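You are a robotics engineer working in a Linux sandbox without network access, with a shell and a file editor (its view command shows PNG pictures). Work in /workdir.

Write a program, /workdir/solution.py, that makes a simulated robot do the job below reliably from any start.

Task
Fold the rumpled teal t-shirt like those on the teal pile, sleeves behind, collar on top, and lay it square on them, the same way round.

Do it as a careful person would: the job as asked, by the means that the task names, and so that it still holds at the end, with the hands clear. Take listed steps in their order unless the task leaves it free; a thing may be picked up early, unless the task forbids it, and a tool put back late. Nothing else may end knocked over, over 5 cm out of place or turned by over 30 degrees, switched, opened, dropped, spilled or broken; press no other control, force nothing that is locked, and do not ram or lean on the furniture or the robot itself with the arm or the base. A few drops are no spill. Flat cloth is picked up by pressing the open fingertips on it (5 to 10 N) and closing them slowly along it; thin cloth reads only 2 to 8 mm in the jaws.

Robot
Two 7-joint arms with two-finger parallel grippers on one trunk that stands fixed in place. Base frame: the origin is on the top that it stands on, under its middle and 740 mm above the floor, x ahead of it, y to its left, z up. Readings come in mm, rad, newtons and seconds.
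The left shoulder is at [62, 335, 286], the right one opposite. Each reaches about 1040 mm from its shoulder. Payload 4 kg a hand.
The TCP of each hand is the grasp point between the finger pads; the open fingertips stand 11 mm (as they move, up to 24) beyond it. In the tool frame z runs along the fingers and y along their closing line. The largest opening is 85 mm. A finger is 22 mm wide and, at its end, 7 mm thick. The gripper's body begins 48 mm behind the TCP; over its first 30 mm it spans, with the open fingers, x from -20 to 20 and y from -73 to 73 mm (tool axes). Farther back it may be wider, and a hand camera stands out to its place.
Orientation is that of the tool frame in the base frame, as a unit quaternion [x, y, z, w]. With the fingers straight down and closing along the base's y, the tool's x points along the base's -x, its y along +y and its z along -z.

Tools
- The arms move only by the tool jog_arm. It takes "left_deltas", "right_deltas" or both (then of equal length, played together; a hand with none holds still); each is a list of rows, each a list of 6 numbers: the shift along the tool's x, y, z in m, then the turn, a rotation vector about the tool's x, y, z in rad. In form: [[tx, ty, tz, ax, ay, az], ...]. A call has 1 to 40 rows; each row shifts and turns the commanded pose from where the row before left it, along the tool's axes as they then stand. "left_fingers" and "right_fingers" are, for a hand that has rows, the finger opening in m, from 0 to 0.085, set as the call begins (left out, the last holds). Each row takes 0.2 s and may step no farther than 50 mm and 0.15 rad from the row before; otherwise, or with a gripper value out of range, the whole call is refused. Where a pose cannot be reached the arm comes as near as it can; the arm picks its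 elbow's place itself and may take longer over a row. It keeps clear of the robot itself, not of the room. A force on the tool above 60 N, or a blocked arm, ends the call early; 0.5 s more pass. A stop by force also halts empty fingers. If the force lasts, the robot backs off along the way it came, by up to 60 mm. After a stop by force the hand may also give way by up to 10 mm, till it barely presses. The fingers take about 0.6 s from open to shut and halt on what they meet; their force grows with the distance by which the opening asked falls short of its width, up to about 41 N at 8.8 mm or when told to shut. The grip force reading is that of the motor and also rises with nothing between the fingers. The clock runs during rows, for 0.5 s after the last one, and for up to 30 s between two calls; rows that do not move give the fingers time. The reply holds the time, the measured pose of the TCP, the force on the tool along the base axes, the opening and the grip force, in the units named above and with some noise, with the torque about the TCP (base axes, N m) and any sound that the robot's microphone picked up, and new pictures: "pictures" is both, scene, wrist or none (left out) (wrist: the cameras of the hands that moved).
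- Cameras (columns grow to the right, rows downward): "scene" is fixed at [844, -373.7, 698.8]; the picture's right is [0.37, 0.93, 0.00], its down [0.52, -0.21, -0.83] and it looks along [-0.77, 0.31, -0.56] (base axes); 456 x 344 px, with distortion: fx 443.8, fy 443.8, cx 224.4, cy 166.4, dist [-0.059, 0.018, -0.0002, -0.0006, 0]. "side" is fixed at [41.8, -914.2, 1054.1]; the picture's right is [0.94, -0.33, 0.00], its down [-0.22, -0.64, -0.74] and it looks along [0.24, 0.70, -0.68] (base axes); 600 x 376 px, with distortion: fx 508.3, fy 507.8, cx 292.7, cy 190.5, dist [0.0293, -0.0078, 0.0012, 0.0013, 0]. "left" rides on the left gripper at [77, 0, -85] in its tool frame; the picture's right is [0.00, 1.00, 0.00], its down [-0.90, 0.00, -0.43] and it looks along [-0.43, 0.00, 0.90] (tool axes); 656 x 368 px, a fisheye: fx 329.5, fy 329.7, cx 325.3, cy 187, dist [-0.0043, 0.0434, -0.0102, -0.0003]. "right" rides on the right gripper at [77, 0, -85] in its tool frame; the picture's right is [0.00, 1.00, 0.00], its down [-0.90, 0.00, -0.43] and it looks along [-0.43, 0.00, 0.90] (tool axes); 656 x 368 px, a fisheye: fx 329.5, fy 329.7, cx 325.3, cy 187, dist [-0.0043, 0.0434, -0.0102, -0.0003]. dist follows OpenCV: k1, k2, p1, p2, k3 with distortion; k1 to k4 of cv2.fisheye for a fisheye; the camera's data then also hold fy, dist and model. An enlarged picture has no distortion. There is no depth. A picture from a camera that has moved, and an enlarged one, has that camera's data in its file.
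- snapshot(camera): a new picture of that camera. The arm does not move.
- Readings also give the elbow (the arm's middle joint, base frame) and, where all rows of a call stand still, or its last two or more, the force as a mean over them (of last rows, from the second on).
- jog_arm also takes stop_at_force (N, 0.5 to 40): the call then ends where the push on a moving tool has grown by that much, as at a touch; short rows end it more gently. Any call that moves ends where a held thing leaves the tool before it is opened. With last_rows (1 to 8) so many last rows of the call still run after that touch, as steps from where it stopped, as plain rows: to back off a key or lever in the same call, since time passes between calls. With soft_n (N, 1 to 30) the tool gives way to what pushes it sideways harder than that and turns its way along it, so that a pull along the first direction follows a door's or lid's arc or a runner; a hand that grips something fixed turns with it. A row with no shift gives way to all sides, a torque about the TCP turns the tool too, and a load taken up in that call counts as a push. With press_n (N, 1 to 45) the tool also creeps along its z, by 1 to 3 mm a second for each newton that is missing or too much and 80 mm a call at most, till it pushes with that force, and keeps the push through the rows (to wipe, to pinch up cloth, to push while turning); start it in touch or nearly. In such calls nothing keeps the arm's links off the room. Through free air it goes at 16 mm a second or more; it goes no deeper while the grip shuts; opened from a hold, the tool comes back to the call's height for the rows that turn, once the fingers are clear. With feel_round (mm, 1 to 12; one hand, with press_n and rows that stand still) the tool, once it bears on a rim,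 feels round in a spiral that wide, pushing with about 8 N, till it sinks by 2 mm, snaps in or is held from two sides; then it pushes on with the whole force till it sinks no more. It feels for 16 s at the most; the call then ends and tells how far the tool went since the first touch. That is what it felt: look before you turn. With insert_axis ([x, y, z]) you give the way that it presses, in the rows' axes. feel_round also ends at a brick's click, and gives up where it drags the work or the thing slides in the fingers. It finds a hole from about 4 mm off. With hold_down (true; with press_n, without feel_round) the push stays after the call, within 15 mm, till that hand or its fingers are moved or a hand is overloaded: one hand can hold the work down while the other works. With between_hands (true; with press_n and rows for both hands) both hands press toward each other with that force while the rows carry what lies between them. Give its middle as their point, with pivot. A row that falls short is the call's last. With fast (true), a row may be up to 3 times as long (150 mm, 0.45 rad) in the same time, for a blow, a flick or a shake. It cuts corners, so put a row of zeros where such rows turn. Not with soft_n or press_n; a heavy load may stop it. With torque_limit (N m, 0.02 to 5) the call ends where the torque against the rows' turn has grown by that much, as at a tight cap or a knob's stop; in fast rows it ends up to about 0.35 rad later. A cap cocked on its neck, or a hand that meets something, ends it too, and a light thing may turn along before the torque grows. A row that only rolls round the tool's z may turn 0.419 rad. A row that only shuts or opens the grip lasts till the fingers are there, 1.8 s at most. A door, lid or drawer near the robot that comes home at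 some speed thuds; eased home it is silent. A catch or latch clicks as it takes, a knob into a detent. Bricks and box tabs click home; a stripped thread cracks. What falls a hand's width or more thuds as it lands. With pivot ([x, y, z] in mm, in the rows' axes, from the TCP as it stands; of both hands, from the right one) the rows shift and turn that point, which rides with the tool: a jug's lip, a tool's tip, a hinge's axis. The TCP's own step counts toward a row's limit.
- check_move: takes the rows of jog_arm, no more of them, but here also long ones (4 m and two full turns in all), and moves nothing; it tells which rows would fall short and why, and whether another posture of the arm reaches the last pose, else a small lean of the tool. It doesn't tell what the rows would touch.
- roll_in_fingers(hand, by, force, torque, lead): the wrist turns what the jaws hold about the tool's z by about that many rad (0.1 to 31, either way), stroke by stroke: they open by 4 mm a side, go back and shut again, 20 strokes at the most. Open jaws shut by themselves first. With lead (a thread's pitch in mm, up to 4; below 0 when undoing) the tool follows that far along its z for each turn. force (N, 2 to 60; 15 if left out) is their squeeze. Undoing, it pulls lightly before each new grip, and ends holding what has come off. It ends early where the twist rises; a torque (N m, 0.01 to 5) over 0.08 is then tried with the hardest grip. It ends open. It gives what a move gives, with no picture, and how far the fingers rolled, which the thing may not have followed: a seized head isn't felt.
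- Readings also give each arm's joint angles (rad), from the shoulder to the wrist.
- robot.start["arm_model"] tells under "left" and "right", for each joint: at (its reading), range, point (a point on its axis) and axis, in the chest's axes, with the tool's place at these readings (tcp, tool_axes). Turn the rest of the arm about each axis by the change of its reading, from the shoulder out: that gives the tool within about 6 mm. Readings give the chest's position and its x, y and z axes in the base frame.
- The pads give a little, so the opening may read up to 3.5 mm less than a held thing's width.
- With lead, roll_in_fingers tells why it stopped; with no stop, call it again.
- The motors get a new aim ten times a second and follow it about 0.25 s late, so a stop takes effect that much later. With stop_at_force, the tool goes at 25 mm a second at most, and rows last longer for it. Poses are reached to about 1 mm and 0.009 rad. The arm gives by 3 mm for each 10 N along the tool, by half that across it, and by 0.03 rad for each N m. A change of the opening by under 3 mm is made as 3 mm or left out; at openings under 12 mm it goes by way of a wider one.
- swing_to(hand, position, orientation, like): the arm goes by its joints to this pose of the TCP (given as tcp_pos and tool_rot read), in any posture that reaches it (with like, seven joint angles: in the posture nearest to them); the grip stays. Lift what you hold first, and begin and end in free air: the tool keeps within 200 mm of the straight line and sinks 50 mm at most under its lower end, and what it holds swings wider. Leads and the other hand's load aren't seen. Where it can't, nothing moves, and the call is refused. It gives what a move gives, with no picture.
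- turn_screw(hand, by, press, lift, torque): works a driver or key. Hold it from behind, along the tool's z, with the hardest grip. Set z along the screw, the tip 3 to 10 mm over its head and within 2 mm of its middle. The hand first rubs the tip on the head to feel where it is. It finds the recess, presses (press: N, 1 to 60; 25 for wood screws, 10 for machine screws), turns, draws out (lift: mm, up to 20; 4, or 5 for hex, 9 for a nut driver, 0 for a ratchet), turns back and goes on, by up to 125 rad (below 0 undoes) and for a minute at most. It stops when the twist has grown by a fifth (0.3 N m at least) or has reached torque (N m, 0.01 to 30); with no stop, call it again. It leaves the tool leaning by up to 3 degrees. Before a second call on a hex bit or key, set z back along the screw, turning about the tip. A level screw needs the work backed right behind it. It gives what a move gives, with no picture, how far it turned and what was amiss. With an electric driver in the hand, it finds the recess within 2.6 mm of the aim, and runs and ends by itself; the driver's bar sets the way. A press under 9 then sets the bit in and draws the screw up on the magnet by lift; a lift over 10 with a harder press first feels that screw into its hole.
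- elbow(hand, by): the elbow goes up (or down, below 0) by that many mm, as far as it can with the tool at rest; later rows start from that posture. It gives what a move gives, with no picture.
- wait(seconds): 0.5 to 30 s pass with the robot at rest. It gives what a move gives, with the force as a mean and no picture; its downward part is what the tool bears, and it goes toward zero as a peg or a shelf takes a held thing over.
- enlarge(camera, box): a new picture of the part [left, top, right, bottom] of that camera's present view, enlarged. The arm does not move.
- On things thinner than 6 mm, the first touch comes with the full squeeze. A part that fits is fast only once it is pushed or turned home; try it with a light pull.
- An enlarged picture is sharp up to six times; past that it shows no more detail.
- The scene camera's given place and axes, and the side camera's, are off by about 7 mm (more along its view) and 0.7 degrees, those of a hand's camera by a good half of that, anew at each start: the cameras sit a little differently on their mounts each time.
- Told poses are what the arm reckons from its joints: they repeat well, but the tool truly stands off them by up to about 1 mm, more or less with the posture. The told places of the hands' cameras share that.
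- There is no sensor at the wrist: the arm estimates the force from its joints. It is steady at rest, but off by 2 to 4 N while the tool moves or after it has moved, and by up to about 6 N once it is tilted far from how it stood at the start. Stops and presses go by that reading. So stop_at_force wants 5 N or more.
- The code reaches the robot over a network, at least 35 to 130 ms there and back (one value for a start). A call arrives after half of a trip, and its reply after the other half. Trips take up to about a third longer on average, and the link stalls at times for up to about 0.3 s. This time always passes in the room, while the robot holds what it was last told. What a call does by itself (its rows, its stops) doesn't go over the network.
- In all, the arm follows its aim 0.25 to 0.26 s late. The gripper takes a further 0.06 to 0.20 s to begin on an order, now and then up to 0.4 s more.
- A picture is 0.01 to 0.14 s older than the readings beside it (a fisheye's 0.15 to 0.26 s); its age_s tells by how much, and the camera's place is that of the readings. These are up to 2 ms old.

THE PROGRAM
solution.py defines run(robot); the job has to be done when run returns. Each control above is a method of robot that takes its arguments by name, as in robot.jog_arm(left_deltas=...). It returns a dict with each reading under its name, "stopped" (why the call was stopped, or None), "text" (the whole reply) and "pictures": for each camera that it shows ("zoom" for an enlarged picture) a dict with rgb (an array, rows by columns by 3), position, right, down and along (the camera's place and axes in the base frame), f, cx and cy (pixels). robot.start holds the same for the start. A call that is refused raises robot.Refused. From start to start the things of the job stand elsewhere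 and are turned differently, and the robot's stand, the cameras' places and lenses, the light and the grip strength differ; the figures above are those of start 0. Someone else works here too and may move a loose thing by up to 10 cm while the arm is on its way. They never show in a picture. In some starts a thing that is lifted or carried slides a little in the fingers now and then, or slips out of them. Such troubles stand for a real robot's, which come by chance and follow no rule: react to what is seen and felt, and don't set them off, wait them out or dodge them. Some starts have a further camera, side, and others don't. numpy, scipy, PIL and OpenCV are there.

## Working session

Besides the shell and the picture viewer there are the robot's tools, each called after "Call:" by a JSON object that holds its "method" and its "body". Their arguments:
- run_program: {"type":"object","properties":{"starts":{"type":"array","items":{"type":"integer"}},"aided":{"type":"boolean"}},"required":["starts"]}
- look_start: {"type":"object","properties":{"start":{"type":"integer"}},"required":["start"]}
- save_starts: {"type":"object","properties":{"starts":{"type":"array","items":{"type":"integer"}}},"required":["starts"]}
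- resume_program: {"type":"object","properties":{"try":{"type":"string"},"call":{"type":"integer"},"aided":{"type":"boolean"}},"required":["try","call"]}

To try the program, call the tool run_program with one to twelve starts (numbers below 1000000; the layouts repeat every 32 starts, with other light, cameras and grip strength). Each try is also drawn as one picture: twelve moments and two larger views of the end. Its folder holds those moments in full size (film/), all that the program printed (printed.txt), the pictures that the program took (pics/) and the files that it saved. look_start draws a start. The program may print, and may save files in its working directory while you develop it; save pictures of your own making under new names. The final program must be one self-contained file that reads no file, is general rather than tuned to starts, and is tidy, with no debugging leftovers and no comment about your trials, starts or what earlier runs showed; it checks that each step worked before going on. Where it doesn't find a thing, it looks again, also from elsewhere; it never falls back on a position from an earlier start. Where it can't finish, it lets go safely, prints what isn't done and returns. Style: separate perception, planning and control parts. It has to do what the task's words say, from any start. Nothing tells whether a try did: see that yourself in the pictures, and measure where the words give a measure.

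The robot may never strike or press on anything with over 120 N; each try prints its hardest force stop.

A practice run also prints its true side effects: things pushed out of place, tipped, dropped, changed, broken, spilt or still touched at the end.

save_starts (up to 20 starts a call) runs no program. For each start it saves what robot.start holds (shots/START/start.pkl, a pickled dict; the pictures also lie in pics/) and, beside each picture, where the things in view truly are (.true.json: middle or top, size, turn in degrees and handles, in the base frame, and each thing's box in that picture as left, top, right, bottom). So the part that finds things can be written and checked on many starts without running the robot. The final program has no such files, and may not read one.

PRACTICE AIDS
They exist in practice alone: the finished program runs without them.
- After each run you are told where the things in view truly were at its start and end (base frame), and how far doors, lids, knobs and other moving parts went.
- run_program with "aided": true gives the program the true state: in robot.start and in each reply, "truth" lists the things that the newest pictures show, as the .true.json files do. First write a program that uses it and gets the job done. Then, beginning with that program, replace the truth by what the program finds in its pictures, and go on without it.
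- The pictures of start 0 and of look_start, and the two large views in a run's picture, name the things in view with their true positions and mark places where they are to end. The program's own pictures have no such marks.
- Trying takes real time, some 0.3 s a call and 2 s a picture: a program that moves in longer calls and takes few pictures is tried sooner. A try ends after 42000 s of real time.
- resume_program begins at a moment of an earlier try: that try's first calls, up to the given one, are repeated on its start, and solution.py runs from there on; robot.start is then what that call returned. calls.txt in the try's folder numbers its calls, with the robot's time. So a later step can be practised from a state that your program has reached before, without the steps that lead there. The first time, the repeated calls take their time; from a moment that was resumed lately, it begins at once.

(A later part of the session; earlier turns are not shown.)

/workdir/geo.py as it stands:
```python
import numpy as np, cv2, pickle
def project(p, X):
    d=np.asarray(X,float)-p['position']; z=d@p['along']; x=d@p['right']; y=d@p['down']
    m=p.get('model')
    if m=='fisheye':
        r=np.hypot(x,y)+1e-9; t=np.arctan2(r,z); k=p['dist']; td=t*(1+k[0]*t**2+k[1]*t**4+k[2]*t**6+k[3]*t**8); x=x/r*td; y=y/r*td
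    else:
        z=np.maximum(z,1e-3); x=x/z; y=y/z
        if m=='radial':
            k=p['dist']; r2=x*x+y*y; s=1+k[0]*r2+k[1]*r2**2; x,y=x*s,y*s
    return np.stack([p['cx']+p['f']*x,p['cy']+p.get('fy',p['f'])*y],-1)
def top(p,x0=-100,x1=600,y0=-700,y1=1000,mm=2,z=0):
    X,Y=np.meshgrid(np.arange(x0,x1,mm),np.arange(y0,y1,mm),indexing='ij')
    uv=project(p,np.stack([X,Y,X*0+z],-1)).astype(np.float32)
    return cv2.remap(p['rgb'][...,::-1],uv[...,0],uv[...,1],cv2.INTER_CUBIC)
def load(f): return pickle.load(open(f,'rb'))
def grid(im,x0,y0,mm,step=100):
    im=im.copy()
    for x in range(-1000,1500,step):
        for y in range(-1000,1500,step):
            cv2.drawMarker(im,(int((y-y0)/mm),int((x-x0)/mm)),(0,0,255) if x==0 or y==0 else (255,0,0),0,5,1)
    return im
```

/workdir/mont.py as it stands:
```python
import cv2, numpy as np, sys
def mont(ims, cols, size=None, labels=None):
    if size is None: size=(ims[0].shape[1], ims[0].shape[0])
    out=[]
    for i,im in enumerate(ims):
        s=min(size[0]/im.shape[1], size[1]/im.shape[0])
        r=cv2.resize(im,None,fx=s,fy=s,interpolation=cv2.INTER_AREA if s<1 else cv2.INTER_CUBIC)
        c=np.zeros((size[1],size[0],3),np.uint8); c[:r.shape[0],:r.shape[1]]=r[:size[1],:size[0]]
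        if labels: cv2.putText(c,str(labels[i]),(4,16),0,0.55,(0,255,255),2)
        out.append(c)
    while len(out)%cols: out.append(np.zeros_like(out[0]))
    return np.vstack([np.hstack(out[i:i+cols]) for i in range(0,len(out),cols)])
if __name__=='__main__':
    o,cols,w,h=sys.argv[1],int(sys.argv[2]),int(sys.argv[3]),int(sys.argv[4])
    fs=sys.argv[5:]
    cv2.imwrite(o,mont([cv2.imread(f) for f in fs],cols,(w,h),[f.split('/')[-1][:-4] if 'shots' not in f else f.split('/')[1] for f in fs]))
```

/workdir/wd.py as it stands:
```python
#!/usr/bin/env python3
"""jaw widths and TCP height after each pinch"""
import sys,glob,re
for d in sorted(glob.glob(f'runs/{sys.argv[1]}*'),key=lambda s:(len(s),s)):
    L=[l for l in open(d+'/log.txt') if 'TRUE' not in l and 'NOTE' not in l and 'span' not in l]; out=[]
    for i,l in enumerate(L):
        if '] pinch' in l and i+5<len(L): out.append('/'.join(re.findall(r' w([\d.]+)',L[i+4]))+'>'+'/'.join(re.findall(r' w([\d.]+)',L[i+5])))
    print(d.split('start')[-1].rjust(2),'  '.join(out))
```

```bash
cd /workdir && cat src/e_job.py
```

```text
# ---------------------------------------------------------------------- job

QUICK = dict(fast=True, step=90.0)
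EMPTY_JAWS = 0.9


class Job:
    def __init__(self, robot):
        self.robot, self.arms = robot, Arms(robot)
        self.mount = {h: np.zeros(6) for h in HANDS}
        self.edge = self.pile = None

    # ---- looking

    def picture(self, hand):
        return remounted(self.robot.snapshot(camera=hand)["pictures"][hand], self.mount[hand])

    def pictures_from(self, poses):
        self.arms.move(poses, fingers={h: 85 for h in poses}, settle=2, **QUICK)
        return [self.picture(h) for h in poses]

    @staticmethod
    def lookout(hand, y=150.0):
        return pose((245, SIDE[hand] * y), 550, 0, (17, 0))

    def survey(self):
        for hand in sorted(HANDS, key=lambda h: -SIDE[h] * self.arms.aim[h][1]):
            self.arms.swing(hand, pose((400, SIDE[hand] * 330), 450, 0, (20, 0)))
        rounds = [{"left": pose((230, 600), 480, 0, (15, 0)), "right": pose((330, -150), 300, 120)},
                  {"left": pose((280, 560), 330, 100, (0, 10)), "right": pose((300, -130), 450, -80, (0, -10))},
                  {"left": pose((330, 250), 300, -120), "right": pose((330, -250), 280, 0)},
                  {h: self.lookout(h) for h in HANDS}]
        views = [view for poses in rounds for view in zip(poses, self.pictures_from(poses))]
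        self.edge = find_table_edge([picture for _, picture in views[-2:]])
        self.mount = calibrate(views, self.edge)
        pictures = [remounted(picture, self.mount[hand]) for hand, picture in views]
        self.edge = find_table_edge(pictures[-2:])
        self.pile = find_pile(pictures[0])
        log('pile', self.pile)  #D
        log('edge', self.edge, 'mount', {h: (m * [1, 1, 1, 1000, 1000, 1000]).round(1).tolist() for h, m in self.mount.items()})  #D

    def look(self):
        pictures = self.pictures_from({h: self.lookout(h) for h in HANDS})
        return [p for p in find_patches(pictures) if p.centre[1] < 400][0]

    # ---- handling cloth

    def get_ready(self, rolls=(0.0, 0.0)):
        """Brings both arms forward, the upper arms rolled by those angles from elbow-up."""
        ready = {h: pose((440, SIDE[h] * 200), 320, 0) for h in HANDS}
        self.arms.move(ready, **QUICK)
        for hand, roll in zip(HANDS, rolls):
            if abs(self.arms.roll(hand) - roll) > 22:
                self.arms.swing(hand, ready[hand], roll)

    def pinch(self, grasps, opening, prefer=None, swivel=90):
        self.pinch_at({h: self.arms.stance(h, spot, closing, opening, (prefer or {}).get(h), swivel=swivel)
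                       for h, (spot, closing) in grasps.items()}, opening)

    def pinch_at(self, down, opening, force=7.0):
        arms, jaws = self.arms, {h: opening for h in down}
        log('pinch', down)  #D
        arms.move({h: raised(p, 90) for h, p in down.items()}, fingers=jaws, **QUICK)
        arms.move({h: raised(p, 20) for h, p in down.items()}, {h: raised(p, 5) for h, p in down.items()})
        arms.move(fingers=jaws, settle=3, press_n=force)
        arms.set_fingers({h: 0 for h in down}, press_n=force)

    def check_hold(self, hands):
        if DRY: return  #D
        if any(self.arms.width(h) < EMPTY_JAWS for h in hands):
            raise Setback("the cloth is not in the fingers")

    def let_go(self, hands, opening=45.0):
        self.arms.set_fingers({h: opening for h in hands})
        self.arms.move({h: raised(self.arms.aim[h], 110) for h in hands})

    @staticmethod
    def abreast(middle, z, span, turn=0.0, yaw=(0.0, 0.0), lean=(0.0, 0.0)):
        """Both hands level, a span apart on a line turned from y."""
        return {h: pose(np.asarray(middle) + SIDE[h] * span / 2 * perp(towards(turn)), z, turn + own, lean)
                for h, own in zip(HANDS, yaw)}

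    # ---- spreading

    def draw_out(self, shirt):
        """Hangs the shirt from one tip and lays it in a line, so that its farthest end trails."""
        arms, hand = self.arms, "right"
        self.pinch({hand: tip_grasp(shirt, loosest_end(shirt))}, 45)
        self.check_hold([hand])
        arms.move({hand: raised(arms.aim[hand], 120), "left": self.lookout("left", 560)},
                  {hand: pose((300, 100), 500, 60)}, {hand: pose((300, 290), 640, 60)}, fast=True, step=70, settle=2)
        self.check_hold([hand])
        arms.move({hand: pose((300, 260), 540, 60)}, {hand: pose((300, -270), 45, 30)}, fast=True, step=60)
        self.let_go([hand])

    def stretch_out(self, shirt, ends, y=0.0):
        """Lifts the shirt by two tips, draws them apart and lays it down toward the robot."""
        arms = self.arms
        grasps = [tip_grasp(shirt, end, 0) for end in ends]
        self.pinch(by_hand([edge_grasp(end, -perp(closing), 22, 32) for end, closing in grasps]), 32)
        self.check_hold(HANDS)
        span = max(np.linalg.norm((arms.aim["left"] - arms.aim["right"])[:2]) - 10, 200.0)
        yaw = (-30, 30)
        arms.move({h: raised(arms.aim[h], 80) for h in HANDS}, self.abreast((380, 0), 440, span, yaw=yaw), settle=1, fast=True, step=70)
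        self.check_hold(HANDS)
        arms.move(self.abreast((380, 0), 440, 570, yaw=yaw), stop_at_force=6.0)
        span = np.linalg.norm((arms.aim["left"] - arms.aim["right"])[:2]) - 20
        log('span', span + 20)  #D
        self.check_hold(HANDS)
        arms.move(self.abreast((self.edge - 50, y), 400, span, yaw=yaw), self.abreast((200, y), 130, span, yaw=yaw),
                  self.abreast((170, y), 50, span - 30, yaw=yaw))
        self.let_go(HANDS)
        return span + 20

    def peek(self):  #D
        for camera in ("scene", "side"):  #D
            if camera in self.robot.start["pictures"]: self.robot.snapshot(camera=camera)  #D

    def lay_by_hem(self, shirt, corners, face_up):
        arms = self.arms
        along = unit(corners[1] - corners[0])
        grasps = []
        for corner, outward in zip(corners, (-along, along)):
            side = edge_point(shirt, corner - 40 * outward + 16 * perp(along), outward)
            hem = edge_point(shirt, side - 14 * outward, -perp(along))
            grasps.append(edge_grasp(hem + (2, 8)[VARIANT % 2] * outward, -perp(along), 22, 32))
        grasps = dict(zip(HANDS, grasps[::-1] if face_up else grasps))
        turning = unit(grasps["left"][0] - grasps["right"][0])[1] < -0.4
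        if turning:
            grasps = by_hand(grasps.values())
        line = grasps["left"][0] - grasps["right"][0]
        span, turn = np.linalg.norm(line) + 14, wrap(heading(line) - 90)
        yaw = [-90, 90]
        self.pinch(grasps, 32, prefer={h: turn - SIDE[h] * 90 for h in HANDS}, swivel=30)
        self.check_hold(HANDS)
        middle = (grasps["left"][0] + grasps["right"][0]) / 2
        log('hem span', span, 'turn', turn)  #D
        arms.move({h: raised(arms.aim[h], 40) for h in HANDS},
                  *[self.abreast(middle + t * ((400, 0) - middle), 100 + 420 * t, span, turn * (1 - t), yaw) for t in (0.25, 0.5, 0.75, 1)], settle=1)
        self.check_hold(HANDS)
        if turning:
            arms.move(*[self.abreast((380, -100 * t), 500, span, -90 * t, yaw) for t in (0.25, 0.5, 0.75, 1)],
                      self.abreast((self.edge - 180, 120), 100, span, -90, yaw), self.abreast((self.edge - 180, 150), 30, span, -90, yaw))
            self.let_go(HANDS, 36)
        else:
            down = {h: tip_pose((88, SIDE[h] * span / 2), 16, -SIDE[h] * 90, (-30, 0)) for h in HANDS}
            arms.move(self.abreast((self.edge + 60, 0), 500, span, yaw=yaw), self.abreast((self.edge + 50, 0), 290, span, yaw=yaw),
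                      self.abreast((self.edge - 130, 0), 200, span, yaw=yaw), self.abreast((180, 0), 90, span, yaw=yaw, lean=(-15, 0)), down)
            self.check_hold(HANDS)
            arms.set_fingers({h: 28 for h in HANDS})
            arms.move({h: shifted(down[h], (-35, 0), 0) for h in HANDS}, {h: shifted(down[h], (-20, 0), 100) for h in HANDS})
        return turning

    def spread(self):
        last = None
        for _ in range(8):
            shirt = self.look()
            layout = fit_pattern(shirt, self.edge)
            expected = {"turned": (self.edge - 180, 160), "laid": (60, 0), "stretched": (self.edge - 60, 0), "restretched": (330, 60)}.get(last)
            hem = expected and find_hem(shirt, expected)
            log('STATE', last, 'area', shirt.area, 'misfit %.1f %.1f' % (layout.misfit, layout.worst), layout.origin, round(layout.angle), round(layout.width), round(layout.length), 'hem', hem, 'print', len(shirt.print_points) * 4)  #D
            try:
                if last == "laid" and layout.misfit < 6 and not shirt.shows_print():
                    return shirt, layout
                if hem is not None and last is not None:
                    turning = self.lay_by_hem(shirt, hem, last in ("stretched", "restretched") or shirt.shows_print())
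                    last = "turned" if turning else "laid"
                elif last == "drawn":
                    self.stretch_out(shirt, [farthest(shirt, (0, way)) for way in (1, -1)])
                    last = "stretched"
                elif last == "stretched":
                    trailing = farthest(shirt, (1, 0))
                    end = max((farthest(shirt, (-0.5, way)) for way in (1, -1)), key=lambda e: np.linalg.norm(e - trailing))
                    self.stretch_out(shirt, [trailing, end], 90 * np.sign(end[1] - trailing[1]))
                    last = "restretched"
                else:
                    self.draw_out(shirt)
                    last = "drawn"
            except Setback as setback:
                log('SETBACK', setback)  #D
                self.let_go(HANDS)
                last = None

    # ---- folding

    def fold_side(self, hand, shirt, layout):
        arms, s, opening = self.arms, SIDE[hand], 32
        across = s * layout.across
        along = layout.local(shirt.outline)[:, 1]
        upper = shirt.outline[(along > 300) & (shirt.outline[:, 0] < self.edge - 15)]
        tip = upper[(upper @ across).argmax()]
        edges = {hand: edge_point(shirt, tip - 6 * layout.along - 30 * across, across), OTHER[hand]: edge_point(shirt, layout.place(s * 100, 30), across)}
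        self.get_ready()
        arms.move({hand: pose((420, s * 250), 300, 0), OTHER[hand]: pose((220, 0), 280, 0)}, **QUICK)
        self.pinch({h: edge_grasp(edge, across, 24, opening) for h, edge in edges.items()}, opening, prefer={h: 0 for h in HANDS}, swivel=15)
        tilt = 0
        paths = {}
        for h, edge in edges.items():
            start, held = arms.aim[h], edge - 24 * across
            radius = (held - layout.place(s * 95, 0)) @ across
            end = arms.placed(h, held - (2 * radius - 8) * across, 16, start[3], tilt * across)
            paths[h] = [raised(start + (end - start) * (1 - np.cos(a)) / 2, 0.7 * radius * np.sin(a)) for a in np.radians(np.arange(20, 181, 20))]
        arms.move(*[dict(zip(paths, stop)) for stop in zip(*paths.values())])
        arms.set_fingers({h: 28 for h in HANDS})
        away = {h: shifted(path[-1], -25 * across, 2) for h, path in paths.items()}
        arms.move(away, {h: raised(p, 100) for h, p in away.items()})
        arms.move({hand: pose((400, s * 200), 300, 0), OTHER[hand]: pose((200, -s * 60), 300, 0)}, **QUICK)

    def fold_half(self, shirt, layout):
        arms, opening = self.arms, 36
        along, across = layout.along, layout.across
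        grasps = {h: corner_grasp(shirt, unit(SIDE[h] * across - along), 32, opening) for h in HANDS}
        self.get_ready()
        arms.move({h: pose((200, SIDE[h] * 110), 180, SIDE[h] * 10, (-15, 0)) for h in HANDS}, **QUICK)
        self.pinch(grasps, opening, prefer={h: 0 for h in HANDS}, swivel=15)
        span = np.linalg.norm(grasps["left"][0] - grasps["right"][0]) - 4
        start = (grasps["left"][0] + grasps["right"][0]) / 2
        first = {h: arms.aim[h][3] for h in HANDS}

        def stop(middle, z, turned, lean, angle=layout.angle):
            return {h: arms.placed(h, middle + SIDE[h] * span / 2 * perp(towards(angle)), z, first[h] + turned * (angle + SIDE[h] * 90 - first[h]), (lean, 0)) for h in HANDS}

        neck = np.array(self.robot.truth['neck']) if not DRY else np.array([490., 0, 0])  #D
        collar = layout.local(neck[:2])[1] + 11 + max(-neck[2], 0)  #D
        travel = 2 * (collar - 252 - layout.local(start)[1]) - 14 - 25
        log('travel', travel)  #D
        start = layout.place(0, layout.local(start)[1])
        arc = ((0.03, 0.15, 0, -10), (0.15, 0.36, 0.1, -5), (0.3, 0.52, 0.4, -5), (0.5, 0.52, 0.8, -10), (0.75, 0.38, 1, -25), (0.93, 0.19, 1, -35), (1, 0.075, 1, -40))
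        arms.move(*[stop(start + travel * t * along, (travel + 25) * rise, turned, lean) for t, rise, turned, lean in arc], step=40)
        arms.set_fingers({h: 28 for h in HANDS})
        away = {h: shifted(arms.aim[h], 20 * along, 6) for h in HANDS}
        arms.move(away, {h: raised(p, 100) for h, p in away.items()})

    def transfer(self, shirt):
        arms = self.arms
        centre, angle, size = shirt.box()
        along, across = towards(angle), perp(towards(angle))
        ends = [corner_grasp(shirt, unit(SIDE[h] * across - along), 0, 0)[0] for h in HANDS]
        centre, across = (ends[0] + ends[1]) / 2, unit(ends[0] - ends[1])
        along, angle = -perp(across), heading(-perp(across))
        half, bite = (60, 72)[VARIANT // 6], (30, 40, 52)[VARIANT // 2 % 3]
        opening, down = bite + 12, {}
        for h in HANDS:
            inside = edge_point(shirt, centre + SIDE[h] * half * across + 60 * along, -along) + bite / 2 * along
            options = [fingertip_pose(inside - 6 * along, 0, angle + 90 - SIDE[h] * 15, -SIDE[h] * pitch, opening) for pitch in range(20, -1, -2)]
            down[h] = min(options, key=lambda p: arms.strain(h, p))
        self.get_ready((-50, 15))
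        self.pinch_at(down, opening)
        (px, py), _, _ = self.pile
        x, y = (down["left"][:2] + down["right"][:2]) / 2
        half = np.linalg.norm((tip_of(down["left"]) - tip_of(down["right"]))[:2]) / 2 + 1
        last = 126 - 0.75 * bite

        def stop(x, y, z, flip=0.0):
            return {"left": arms.placed("left", (x, y + half), z, 90, (-40 * flip, -20)),
                    "right": arms.placed("right", (x, y - half), z, 90 - 50 * flip, (-15 * flip, 20))}

        arms.move({h: shifted(arms.aim[h], (10, 0), 60) for h in HANDS}, stop(x + 80, y, 190), stop(420, y, 345), settle=1, step=40)
        self.peek()  #D
        arms.move(*[stop(420, y + t * (py - 100 - y), 345) for t in (0.1, 0.9, 1)], stop(380, py - 40, 345), stop(300, py, 345), stop(px - 100, py, 345), stop(px - 120, py, 335), stop(px - 128, py, 325), step=35, settle=3)
        self.peek()  #D
        arms.move(*[stop(px + dx, py, z, flip) for dx, z, flip in ((-128, last + 186, 0), (-102, last + 174, 0), (last - 122, 195, 0.3), (last - 37, 115, 0.8), (last, 84, 1))], step=30)
        self.peek()  #D
        arms.set_fingers({h: 26 for h in HANDS})
        away = {h: shifted(arms.aim[h], (36, SIDE[h] * 14), 10) for h in HANDS}
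        arms.move(away, {h: raised(p, 60) for h, p in away.items()})
        arms.move({"left": raised(away["left"], 150), "right": arms.placed("right", (px + 120, py - 200), 250, 90, (0, 50))})
        self.pictures_from({"left": pose((px, py - 40), 350, 90, (0, 15)), "right": pose((px + 30, py - 260), 150, 90, (0, 60))})


def fold_all(job, shirt, layout):
    job.fold_side("left", shirt, layout)
    shirt = job.look(); new = fit_pattern(shirt, job.edge, [1], [0]); log('LAYOUT', new.origin, new.angle, new.width, new.length, new.misfit)
    job.fold_side("right", shirt, layout)
    shirt = job.look(); log('STRIP', shirt.box())
    centre, angle, size = shirt.box()
    job.fold_half(shirt, Layout(centre - size[0] / 2 * towards(angle), angle))
    shirt = job.look(); log('BOX', shirt.box())
    job.transfer(shirt)


def dry(job):
    def poly(*pts):
        m = np.zeros(MAP_POINTS.shape[:2], np.uint8); pts = np.array(pts + tuple((x, -y) for x, y in pts[::-1]))
        cv2.fillPoly(m, [np.int32((pts - MAP_ORIGIN)[:, ::-1] / CELL)], 1); return Patch(m > 0, m < 0)
    job.look()
    sh = poly((60, 174), (337, 174), (330, 210), (425, 260), (490, 160), (496, 60)); lay = fit_pattern(sh, job.edge)
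    job.fold_half(poly((55, 107), (496, 107)), Layout((55, 0), 0)); job.look()
    job.transfer(poly((250, 107), (495, 107)))


DRY = False
def run(robot):
    global VARIANT; VARIANT = which(robot)  #D
    job = Job(robot)
    job.survey()
    if DRY: return dry(job)
    found = job.spread()
    if found:
        fold_all(job, *found)
```

```bash
cd /workdir && ./lk.py 018 6 1.2 '-1' 80 440 -180 180 75 && cp v/a.jpg v/b.jpg && ./lk.py 018 9 2.2 '-5,-3,-2' 10 530 -200 220 5; cat lk.py cr.py; ls runs/018_start10; cat runs/018_start10/printed.txt | tail -20
```

```text
#!/usr/bin/env python3
"""lk.py RUN cols mm 'look indices' [x0 x1 y0 y1 z]: blended, calibrated top views of looks (0 = first after the survey)"""
import sys,cv2,itertools
from data import *
from mont import mont
from geo import grid
run=sys.argv[1]; cols=int(sys.argv[2]); mm=float(sys.argv[3]); sel=sys.argv[4]
x0,x1,y0,y1,z=map(float,sys.argv[5:10]) if len(sys.argv)>5 else (10,560,-300,300,5)
ims=[];lab=[]
import os
for k,G in itertools.groupby(looks(run,int(os.environ.get('FIRST',15))),lambda l:l[0].split(':')[0]):
    L=list(G); L=eval(f'L[{sel}]') if ':' in sel else [L[i] for i in eval(f'[{sel}]') if -len(L)<=i<len(L)]
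    for name,ps,t,_ in L:
        oy=0
        if ps[0]['position'][1]>400:
            oy=next((u['centre'][1] for u in _ or [] if 'folded' in u['name']),None) or pile_y(k); ps=ps[:1]
        pts=np.stack(np.meshgrid(np.arange(x0,x1,mm),np.arange(y0,y1,mm)+oy,indexing='ij'),-1); a=0;w=1e-9
        for p in ps:
            rgb,seen=S.top_view(p,z,pts); tr=(seen+1e-9)*np.exp(-np.minimum(np.sum((pts-p['position'][:2])**2,-1)/120**2,15))+1e-20; a=a+rgb*tr[...,None]; w=w*1+tr
        im=grid(np.uint8(a/(w-1e-9)[...,None])[...,::-1],x0,y0+oy,mm)
        if t:
            for k,c in enumerate(t['own_corners']+[t['neck']]): cv2.circle(im,(int((c[1]-y0-oy)/mm),int((c[0]-x0)/mm)),3,[(0,0,255),(0,0,255),(0,255,255),(0,255,255),(255,0,255)][k],1)
        if oy: cv2.rectangle(im,(int((-107-y0)/mm),int((123-x0)/mm)),(int((107-y0)/mm),int((367-x0)/mm)),(255,255,255),1)
        ims.append(im); lab.append(name[4:])
cv2.imwrite('v/a.jpg',mont(ims,cols,None,lab))
#!/usr/bin/env python3
"""cr.py RUN cols px 'peek indices' cameras [half-size mm] [dz]: fixed-camera pictures cropped round the cloth"""
import sys,glob,cv2,pickle,numpy as np,re
from mont import mont
run=sys.argv[1]; cols,px=map(int,sys.argv[2:4]); sel=sys.argv[4]; cams=sys.argv[5].split(','); half=float(sys.argv[6]) if len(sys.argv)>6 else 200
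ims=[];lab=[]
for d in sorted([d for r in run.split(',') for d in glob.glob(f'runs/{r}' if 'start' in r else f'runs/{r}*')],key=lambda s:(s[:8],len(s),s)):
  for cam in cams:
    L=[]; last=None
    for f in sorted(glob.glob(d+'/c*.pkl')):
        D=pickle.load(open(f,'rb')); last=next((t for t in D['truth'] or [] if t['name']=='teal t-shirt'),last)
        if cam in D['pictures']:
            p=D['pictures'][cam]; o=np.array(last['centre'] if last else [330,0,100])+[0,0,float(sys.argv[7]) if len(sys.argv)>7 else 20]-p['position']; z=o@p['along']; u=p['cx']+p['f']*(o@p['right'])/z; v=p['cy']+p['f']*(o@p['down'])/z; k=px/(2*half*p['f']/z)
            ok=0<u<p['rgb'].shape[1] and 0<v<p['rgb'].shape[0]
            L.append((cv2.warpAffine(p['rgb'][...,::-1],np.array([[k,0,px/2-k*u],[0,k,px/2-k*v]]),(px,px),flags=cv2.INTER_CUBIC),d.split('start')[-1]+':'+f[-7:-4]+cam[:2],ok))
    for a,b,ok in [L[i] for i in eval(f'[{sel}]') if -len(L)<=i<len(L)]:
        if ok: ims.append(a); lab.append(b)
cv2.imwrite('v/a.jpg',mont(ims,cols,None,lab))
c004.pkl
c005.pkl
c007.pkl
c008.pkl
c010.pkl
c011.pkl
c013.pkl
c014.pkl
c016.pkl
c017.pkl
c027.pkl
c028.pkl
c039.pkl
c040.pkl
c050.pkl
c051.pkl
c065.pkl
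c066.pkl
c078.pkl
c079.pkl
c090.pkl
c091.pkl
c099.pkl
c100.pkl
c102.pkl
c103.pkl
c105.pkl
c106.pkl
c111.pkl
c112.pkl
calls.txt
film
film.png
log.txt
pics
printed.txt
solution.py
```

View /workdir/v/b.jpg

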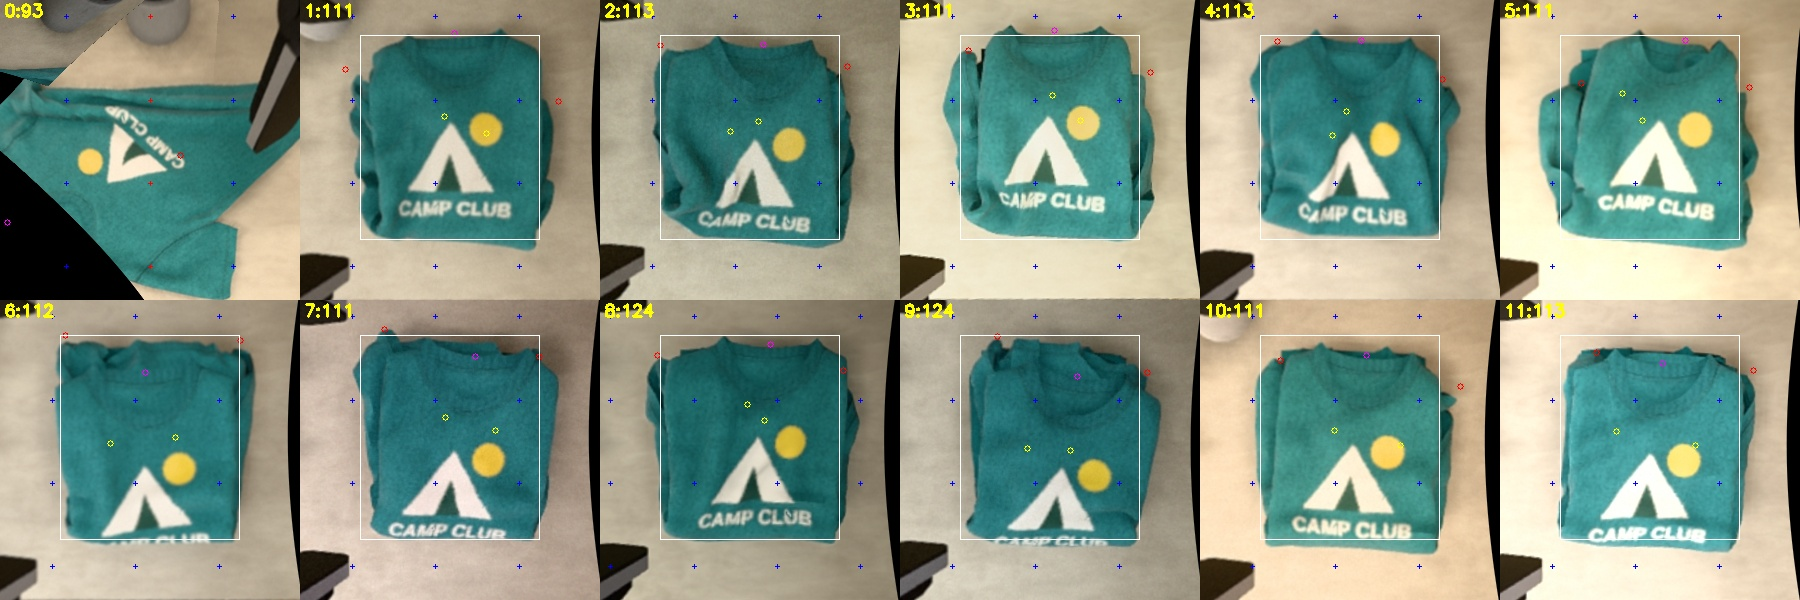

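View /workdir/v/a.jpg

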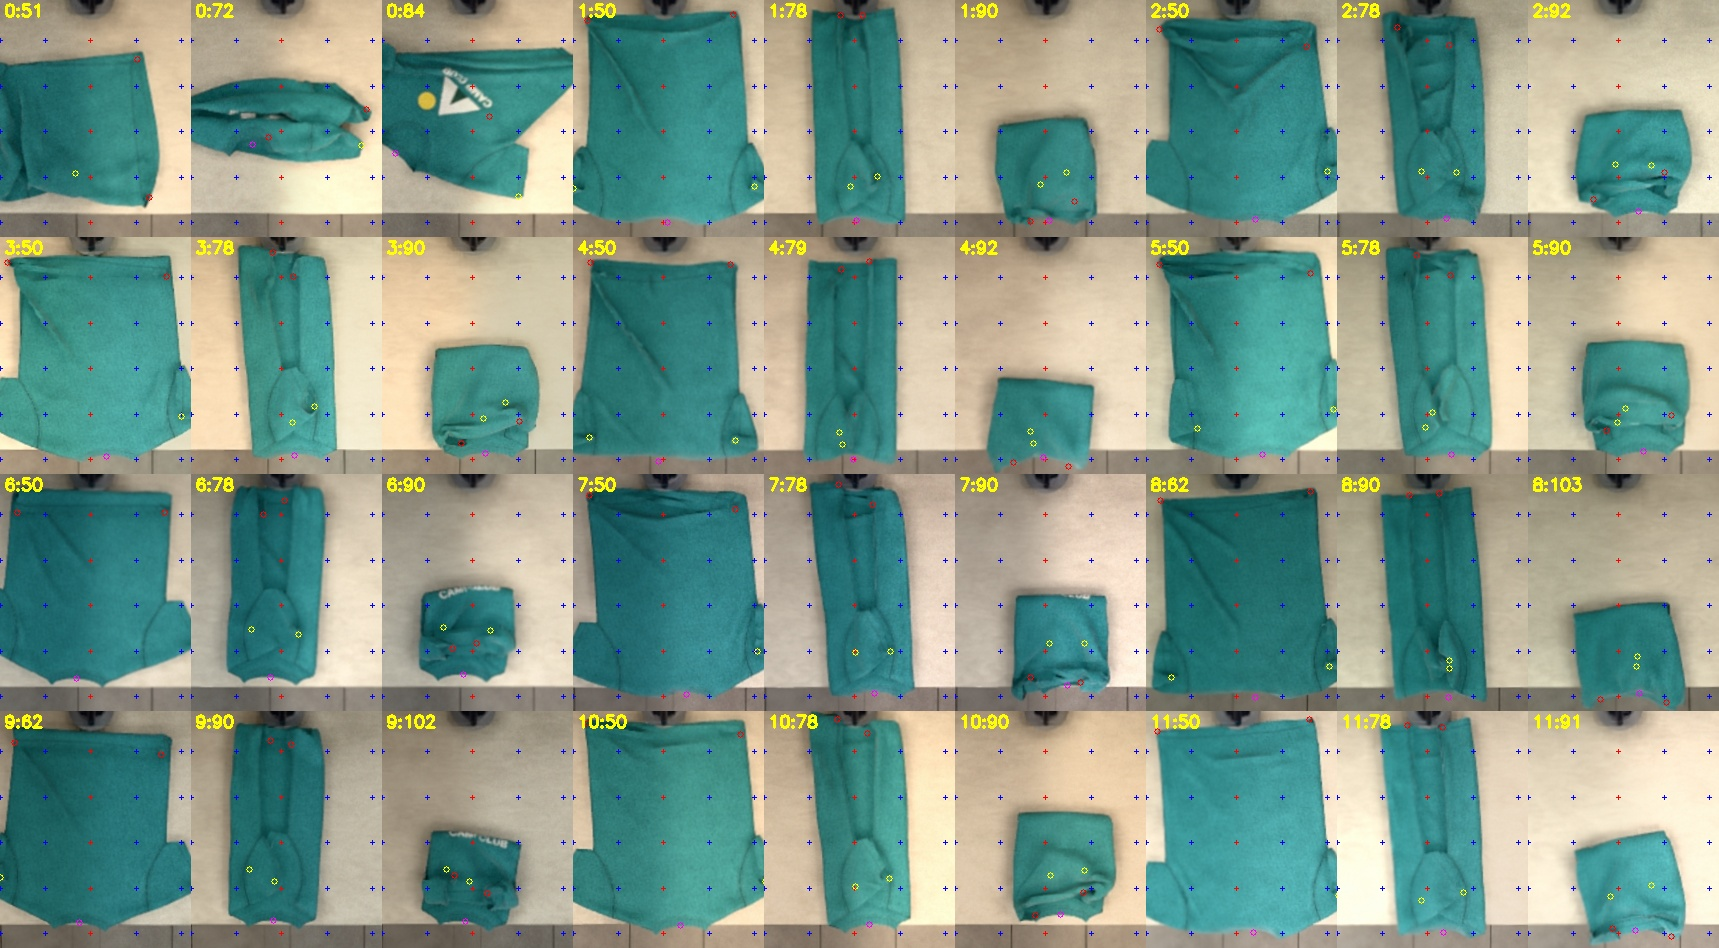

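View /workdir/start0/pics/000_side.png

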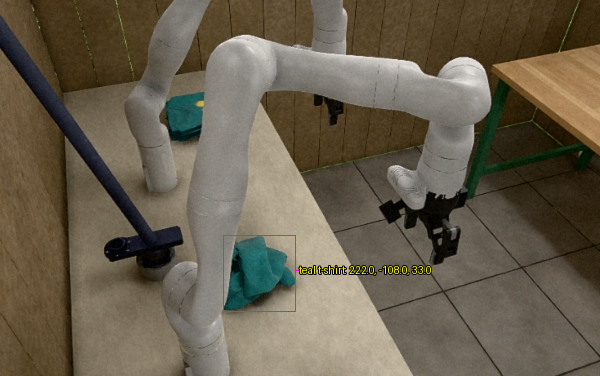

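```bash
cd /workdir && sed -n '/def fold_half/,/^def fold_all/p' old/src_014/e_job.py; ./wd.py 014; ./wd.py 018; tail -32 runs/018_start4/calls.txt | cut -c1-150 | head -14; which gcc g++ cc clang; nproc; python3 -c "import numba" ; ./lk.py 014 12 2.2 '-2' 150 530 -160 170 5
```

```text
    def fold_half(self, shirt, layout):
        arms, opening = self.arms, 36
        along, across = layout.along, layout.across
        if VARIANT // 2 % 2:
            sides = {h: edge_point(shirt, layout.place(0, 18), SIDE[h] * across) for h in HANDS}
            grasps = {h: edge_grasp(sides[h], SIDE[h] * across, 28, opening) for h in HANDS}
        else:
            grasps = {h: corner_grasp(shirt, layout.place(SIDE[h] * 105, 0), unit(SIDE[h] * across - along), 34, opening) for h in HANDS}
        self.get_ready()
        arms.move({h: pose((200, SIDE[h] * 110), 180, SIDE[h] * 10, (-15, 0)) for h in HANDS}, **QUICK)
        self.pinch(grasps, opening, prefer={h: 0 for h in HANDS}, swivel=15)
        span = np.linalg.norm(grasps["left"][0] - grasps["right"][0]) - 12
        start = (grasps["left"][0] + grasps["right"][0]) / 2
        first = {h: arms.aim[h][3] for h in HANDS}

        def stop(middle, z, turned, lean, angle=layout.angle):
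            return {h: arms.placed(h, middle + SIDE[h] * span / 2 * perp(towards(angle)), z, first[h] + turned * (angle + SIDE[h] * 90 - first[h]), (lean, 0)) for h in HANDS}

        arms.move(stop(start + 10 * along, 60, 0, 0), stop(start + 30 * along, 215, 0, 0), stop(start + 150 * along, 215, 0.7, 0), settle=1)
        pictures = [self.picture(h) for h in HANDS]
        self.peek()  #D
        neck = np.array(self.robot.truth['neck'][:2]) if not DRY else np.array([450., 0])  #D
        goal = neck - 22 * along
        arms.move(stop(goal - 90 * along, 150, 1, -20), stop(goal - 20 * along, 70, 1, -35), stop(goal, 24, 1, -40))
        self.peek()  #D
        arms.set_fingers({h: 28 for h in HANDS})
        away = {h: shifted(arms.aim[h], 35 * along, 0) for h in HANDS}
        arms.move(away, {h: raised(p, 100) for h, p in away.items()})

    def transfer(self, shirt):
        arms, opening = self.arms, 40
        centre, angle, size = shirt.box()
        out, across = towards(angle), perp(towards(angle))
        bite = (28, 36)[VARIANT % 2]
        corner = VARIANT // 4 % 3 == 1
        offsets = {"left": 88, "right": -88} if corner else {"left": 72, "right": -76}
        spots = {h: edge_grasp(edge_point(shirt, centre + offsets[h] * across, out), out, bite, opening)[0] for h in HANDS}
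        down = {h: fingertip_pose(spots[h], 0, angle + 90, pitch, opening) for h, pitch in zip(HANDS, (0, 50))}
        if corner:
            spot, _ = corner_grasp(shirt, centre + size[0] / 2 * out - size[1] / 2 * across, unit(out - across), bite + 8, opening)
            down["right"] = fingertip_pose(spot, 0, angle + 45, 0, opening)
        self.get_ready()
        self.pinch_at(down, opening)
        (px, py), _, _ = self.pile

        def stop(x, y, z, flip=0.0):
            return {"left": arms.placed("left", (x, y + offsets["left"] + 3), z, 90, (40 * flip, 0)),
                    "right": arms.placed("right", (x, y + offsets["right"] - 3), z, 90 + 50 * flip, (0, 50))}

        x, y = (spots["left"] + spots["right"]) / 2
        arms.move({h: shifted(arms.aim[h], (-10, 0), 50) for h in HANDS}, stop(x - 50, y, 180), stop(px + 130, y, 300), settle=1)
        self.peek()  #D
        arms.move(*[stop(px + 130, y + t * (py - y), 300) for t in (0.5, 0.75, 0.9, 1)], step=35, settle=2)
        self.peek()  #D
        arms.move(stop(px + 130, py, 268), *[stop(px + 130 - 214 * t, py, 268 - 182 * t + 25 * np.sin(np.pi * t), t) for t in (0.2, 0.4, 0.6, 0.8, 1)], step=30)
        self.peek()  #D
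        arms.set_fingers({h: 26 for h in HANDS})
        away = stop(px - 120, py, 88, 1)
        arms.move(away, {h: raised(p, 50) for h, p in away.items()})
        arms.move({"left": raised(away["left"], 150), "right": arms.placed("right", (px, py - 150), 250, 90, (0, 50))})
        self.pictures_from({"left": pose((px - 30, py), 380, 0, (15, 0)), "right": pose((px + 30, py - 260), 150, 90, (0, 60))})


def fold_all(job, shirt, layout):
 0 4.0>85.2/3.6  3.6/2.8>3.6/2.8  3.6/2.4>3.2/2.4  3.2/2.0>3.2/2.0  4.0/2.0>3.6/2.0  5.2/3.2>5.2/3.2  0.0/3.2>0.0/3.2
 1 3.6>85.3/3.6  2.0/2.0>2.0/2.0  2.8/2.0>2.4/2.0  3.6/2.4>3.6/2.4  2.4/3.2>2.4/3.2  4.1/2.4>4.1/2.4  4.1/4.1>4.1/3.6
 2 3.6>85.1/3.6  2.1/3.2>2.1/3.2  2.9/2.1>2.9/2.1  3.2/2.5>3.2/2.5  3.6/2.5>3.6/2.5  5.1/2.9>4.8/2.9  2.9/4.0>2.9/3.6
 3 4.0>85.2/3.6  4.0/3.2>4.0/2.9  2.9/2.3>2.9/2.3  4.0/2.0>4.0/2.0  3.6/3.6>3.6/3.6  0.0/0.0>0.0/0.0  2.0/2.0>2.0/2.0
 4 3.9>85.0/3.9  2.0/4.3>2.0/4.3  2.3/3.9>2.3/3.5  2.0/2.0>1.6/2.0  2.0/1.6>1.6/1.6  2.3/4.3>2.3/4.3  3.1/3.5>3.1/3.5  3.1/3.9>3.1/3.9  0.0/2.3>0.0/2.3
 5 4.0>85.1/3.5  4.4/3.3>4.0/3.3  3.3/2.4>3.3/2.4  4.0/2.0>3.5/2.0  3.3/2.4>3.3/2.4  4.0/3.5>4.0/3.5  6.8/8.4>5.9/7.7
 6 4.0>85.1/3.6  3.6/2.1>3.2/2.1  2.5/2.1>2.5/2.1  3.2/2.5>3.2/2.5  2.9/3.2>2.9/3.2  3.2/3.2>3.2/3.6  2.9/3.2>2.9/3.2
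 7 3.6>85.2/3.6  2.9/3.1>2.9/2.9  1.9/2.4>1.9/2.4  3.1/0.0>3.1/0.0  2.9/1.9>2.9/1.9  0.0/0.0>0.0/0.0
 8 4.0>85.3/4.0  2.7/2.3>2.7/2.3  2.7/1.7>2.7/1.7  3.6/3.6>3.1/3.6  3.6/2.1>3.6/2.1  3.6/3.1>3.6/2.7  4.0/2.3>3.6/2.3
 9 4.0>85.1/3.6  2.5/3.2>2.5/3.2  2.9/3.2>2.9/3.2  2.9/4.0>2.9/4.0  3.2/2.9>2.9/2.9  3.6/4.0>3.6/3.6  3.2/2.9>3.2/2.9  3.2/0.0>2.9/0.0  2.9/4.0>2.5/4.0
10 4.1>85.3/3.6  3.2/2.8>3.2/2.8  2.4/1.5>2.4/1.5  3.6/3.6>3.6/3.6  2.4/2.8>2.4/2.8  2.4/3.2>2.4/3.2  2.0/3.6>2.0/3.6
11 3.7>85.3/3.1  2.0/1.7>2.0/1.7  1.7/2.4>1.7/2.4  3.7/2.4>3.7/2.4  3.1/2.4>2.7/2.4  0.0/2.0>0.0/1.7  3.1/2.7>3.1/2.7
 0 4.0>85.2/3.6  2.0/3.6>2.0/3.2  1.6/2.4>1.6/2.0  1.6/2.4>0.8/2.4  3.6>84.8/3.6  1.6/3.2>1.6/3.2  0.0/0.0>  1.6>85.2/1.6
 1 5.2>85.3/4.8  2.4/3.2>2.4/2.8  1.5/2.4>1.5/2.4  2.8/2.4>2.8/2.4  3.2/3.6>3.2/3.6  1.5/2.8>  6.9/6.0>6.9/5.6
 2 4.4>85.1/4.4  2.1/3.2>2.1/2.9  2.1/2.5>2.1/2.5  3.2/2.9>3.2/2.9  5.5/2.5>5.1/2.5  3.2/3.6>  6.1/7.2>6.1/6.8
 3 4.0>85.2/3.6  4.0/2.0>3.6/2.0  3.2/2.3>3.2/2.3  3.2/2.9>3.2/2.9  2.3/2.9>2.3/2.9  1.6/2.9>  8.1/6.8>6.8/6.4
 4 3.9>85.0/3.9  3.1/5.5>2.7/5.1  2.3/3.1>2.3/3.1  3.5/2.7>3.1/2.7  2.7/2.7>2.7/2.7  2.3/2.7>  9.0/8.2>7.4/7.4
 5 4.0>85.1/3.5  2.9/2.4>2.9/2.4  2.4/2.4>2.0/2.4  4.0/1.5>3.5/1.5  2.9/3.3>2.9/3.3  4.0/2.9>  7.3/7.3>6.8/7.3
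 6 4.0>85.1/3.6  4.8/2.9>4.4/2.9  2.1/3.6>2.1/3.2  2.9/2.5>2.9/2.5  2.5/4.8>2.5/4.4  4.0/2.9>  8.0/7.2>6.8/6.5
 7 3.6>85.2/3.6  2.4/3.6>2.4/3.6  1.9/1.9>1.9/1.9  3.1/2.4>3.1/2.4  2.4/2.4>2.4/2.4  1.9/2.4>  4.8/6.0>4.8/5.5
 8 4.0>85.3/4.0  2.7/3.6>2.7/3.6  2.7/3.6>2.7/3.1  2.3/1.7>2.1/1.7  3.6/2.3>3.1/2.3  2.3/3.6>2.3/3.6  1.7/3.1>  7.6/6.1>7.1/5.7
 9 4.0>85.1/4.0  4.8/3.6>4.0/3.6  2.5/3.2>2.5/2.9  1.5/2.5>1.5/2.5  2.1/3.2>2.1/3.2  2.9/3.2>2.9/3.2  4.4/2.1>  9.1/6.5>8.4/6.5
10 4.1>85.3/3.6  3.2/2.0>2.4/2.0  3.2/2.8>3.2/2.8  3.2/2.4>3.2/2.4  2.4/2.4>2.4/2.4  4.3/2.4>  10.4/10.4>9.9/9.9
11 4.1>85.3/3.7  2.7/3.1>2.4/3.1  2.4/2.7>2.4/2.7  3.1/2.4>3.1/2.4  2.4/2.0>2.4/2.0  3.1/3.7>  9.2/8.8>9.2/8.5
83 158.3 s jog_arm
84 160.4 s jog_arm
85 161.6 s jog_arm
86 162.8 s jog_arm
87 164.2 s jog_arm
88 170.4 s jog_arm
89 171.6 s jog_arm
90 173.0 s jog_arm
91 175.6 s jog_arm
92 175.7 s snapshot
93 175.8 s snapshot
94 177.4 s jog_arm
95 181.1 s swing_to
96 183.4 s jog_arm
2which: no gcc in (/usr/local/sbin:/usr/local/bin:/usr/sbin:/usr/bin:/sbin:/bin)
which: no g++ in (/usr/local/sbin:/usr/local/bin:/usr/sbin:/usr/bin:/sbin:/bin)
which: no cc in (/usr/local/sbin:/usr/local/bin:/usr/sbin:/usr/bin:/sbin:/bin)
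which: no clang in (/usr/local/sbin:/usr/local/bin:/usr/sbin:/usr/bin:/sbin:/bin)
Traceback (most recent call last):
  File "<string>", line 1, in <module>
    import numba
ModuleNotFoundError: No module named 'numba'
```

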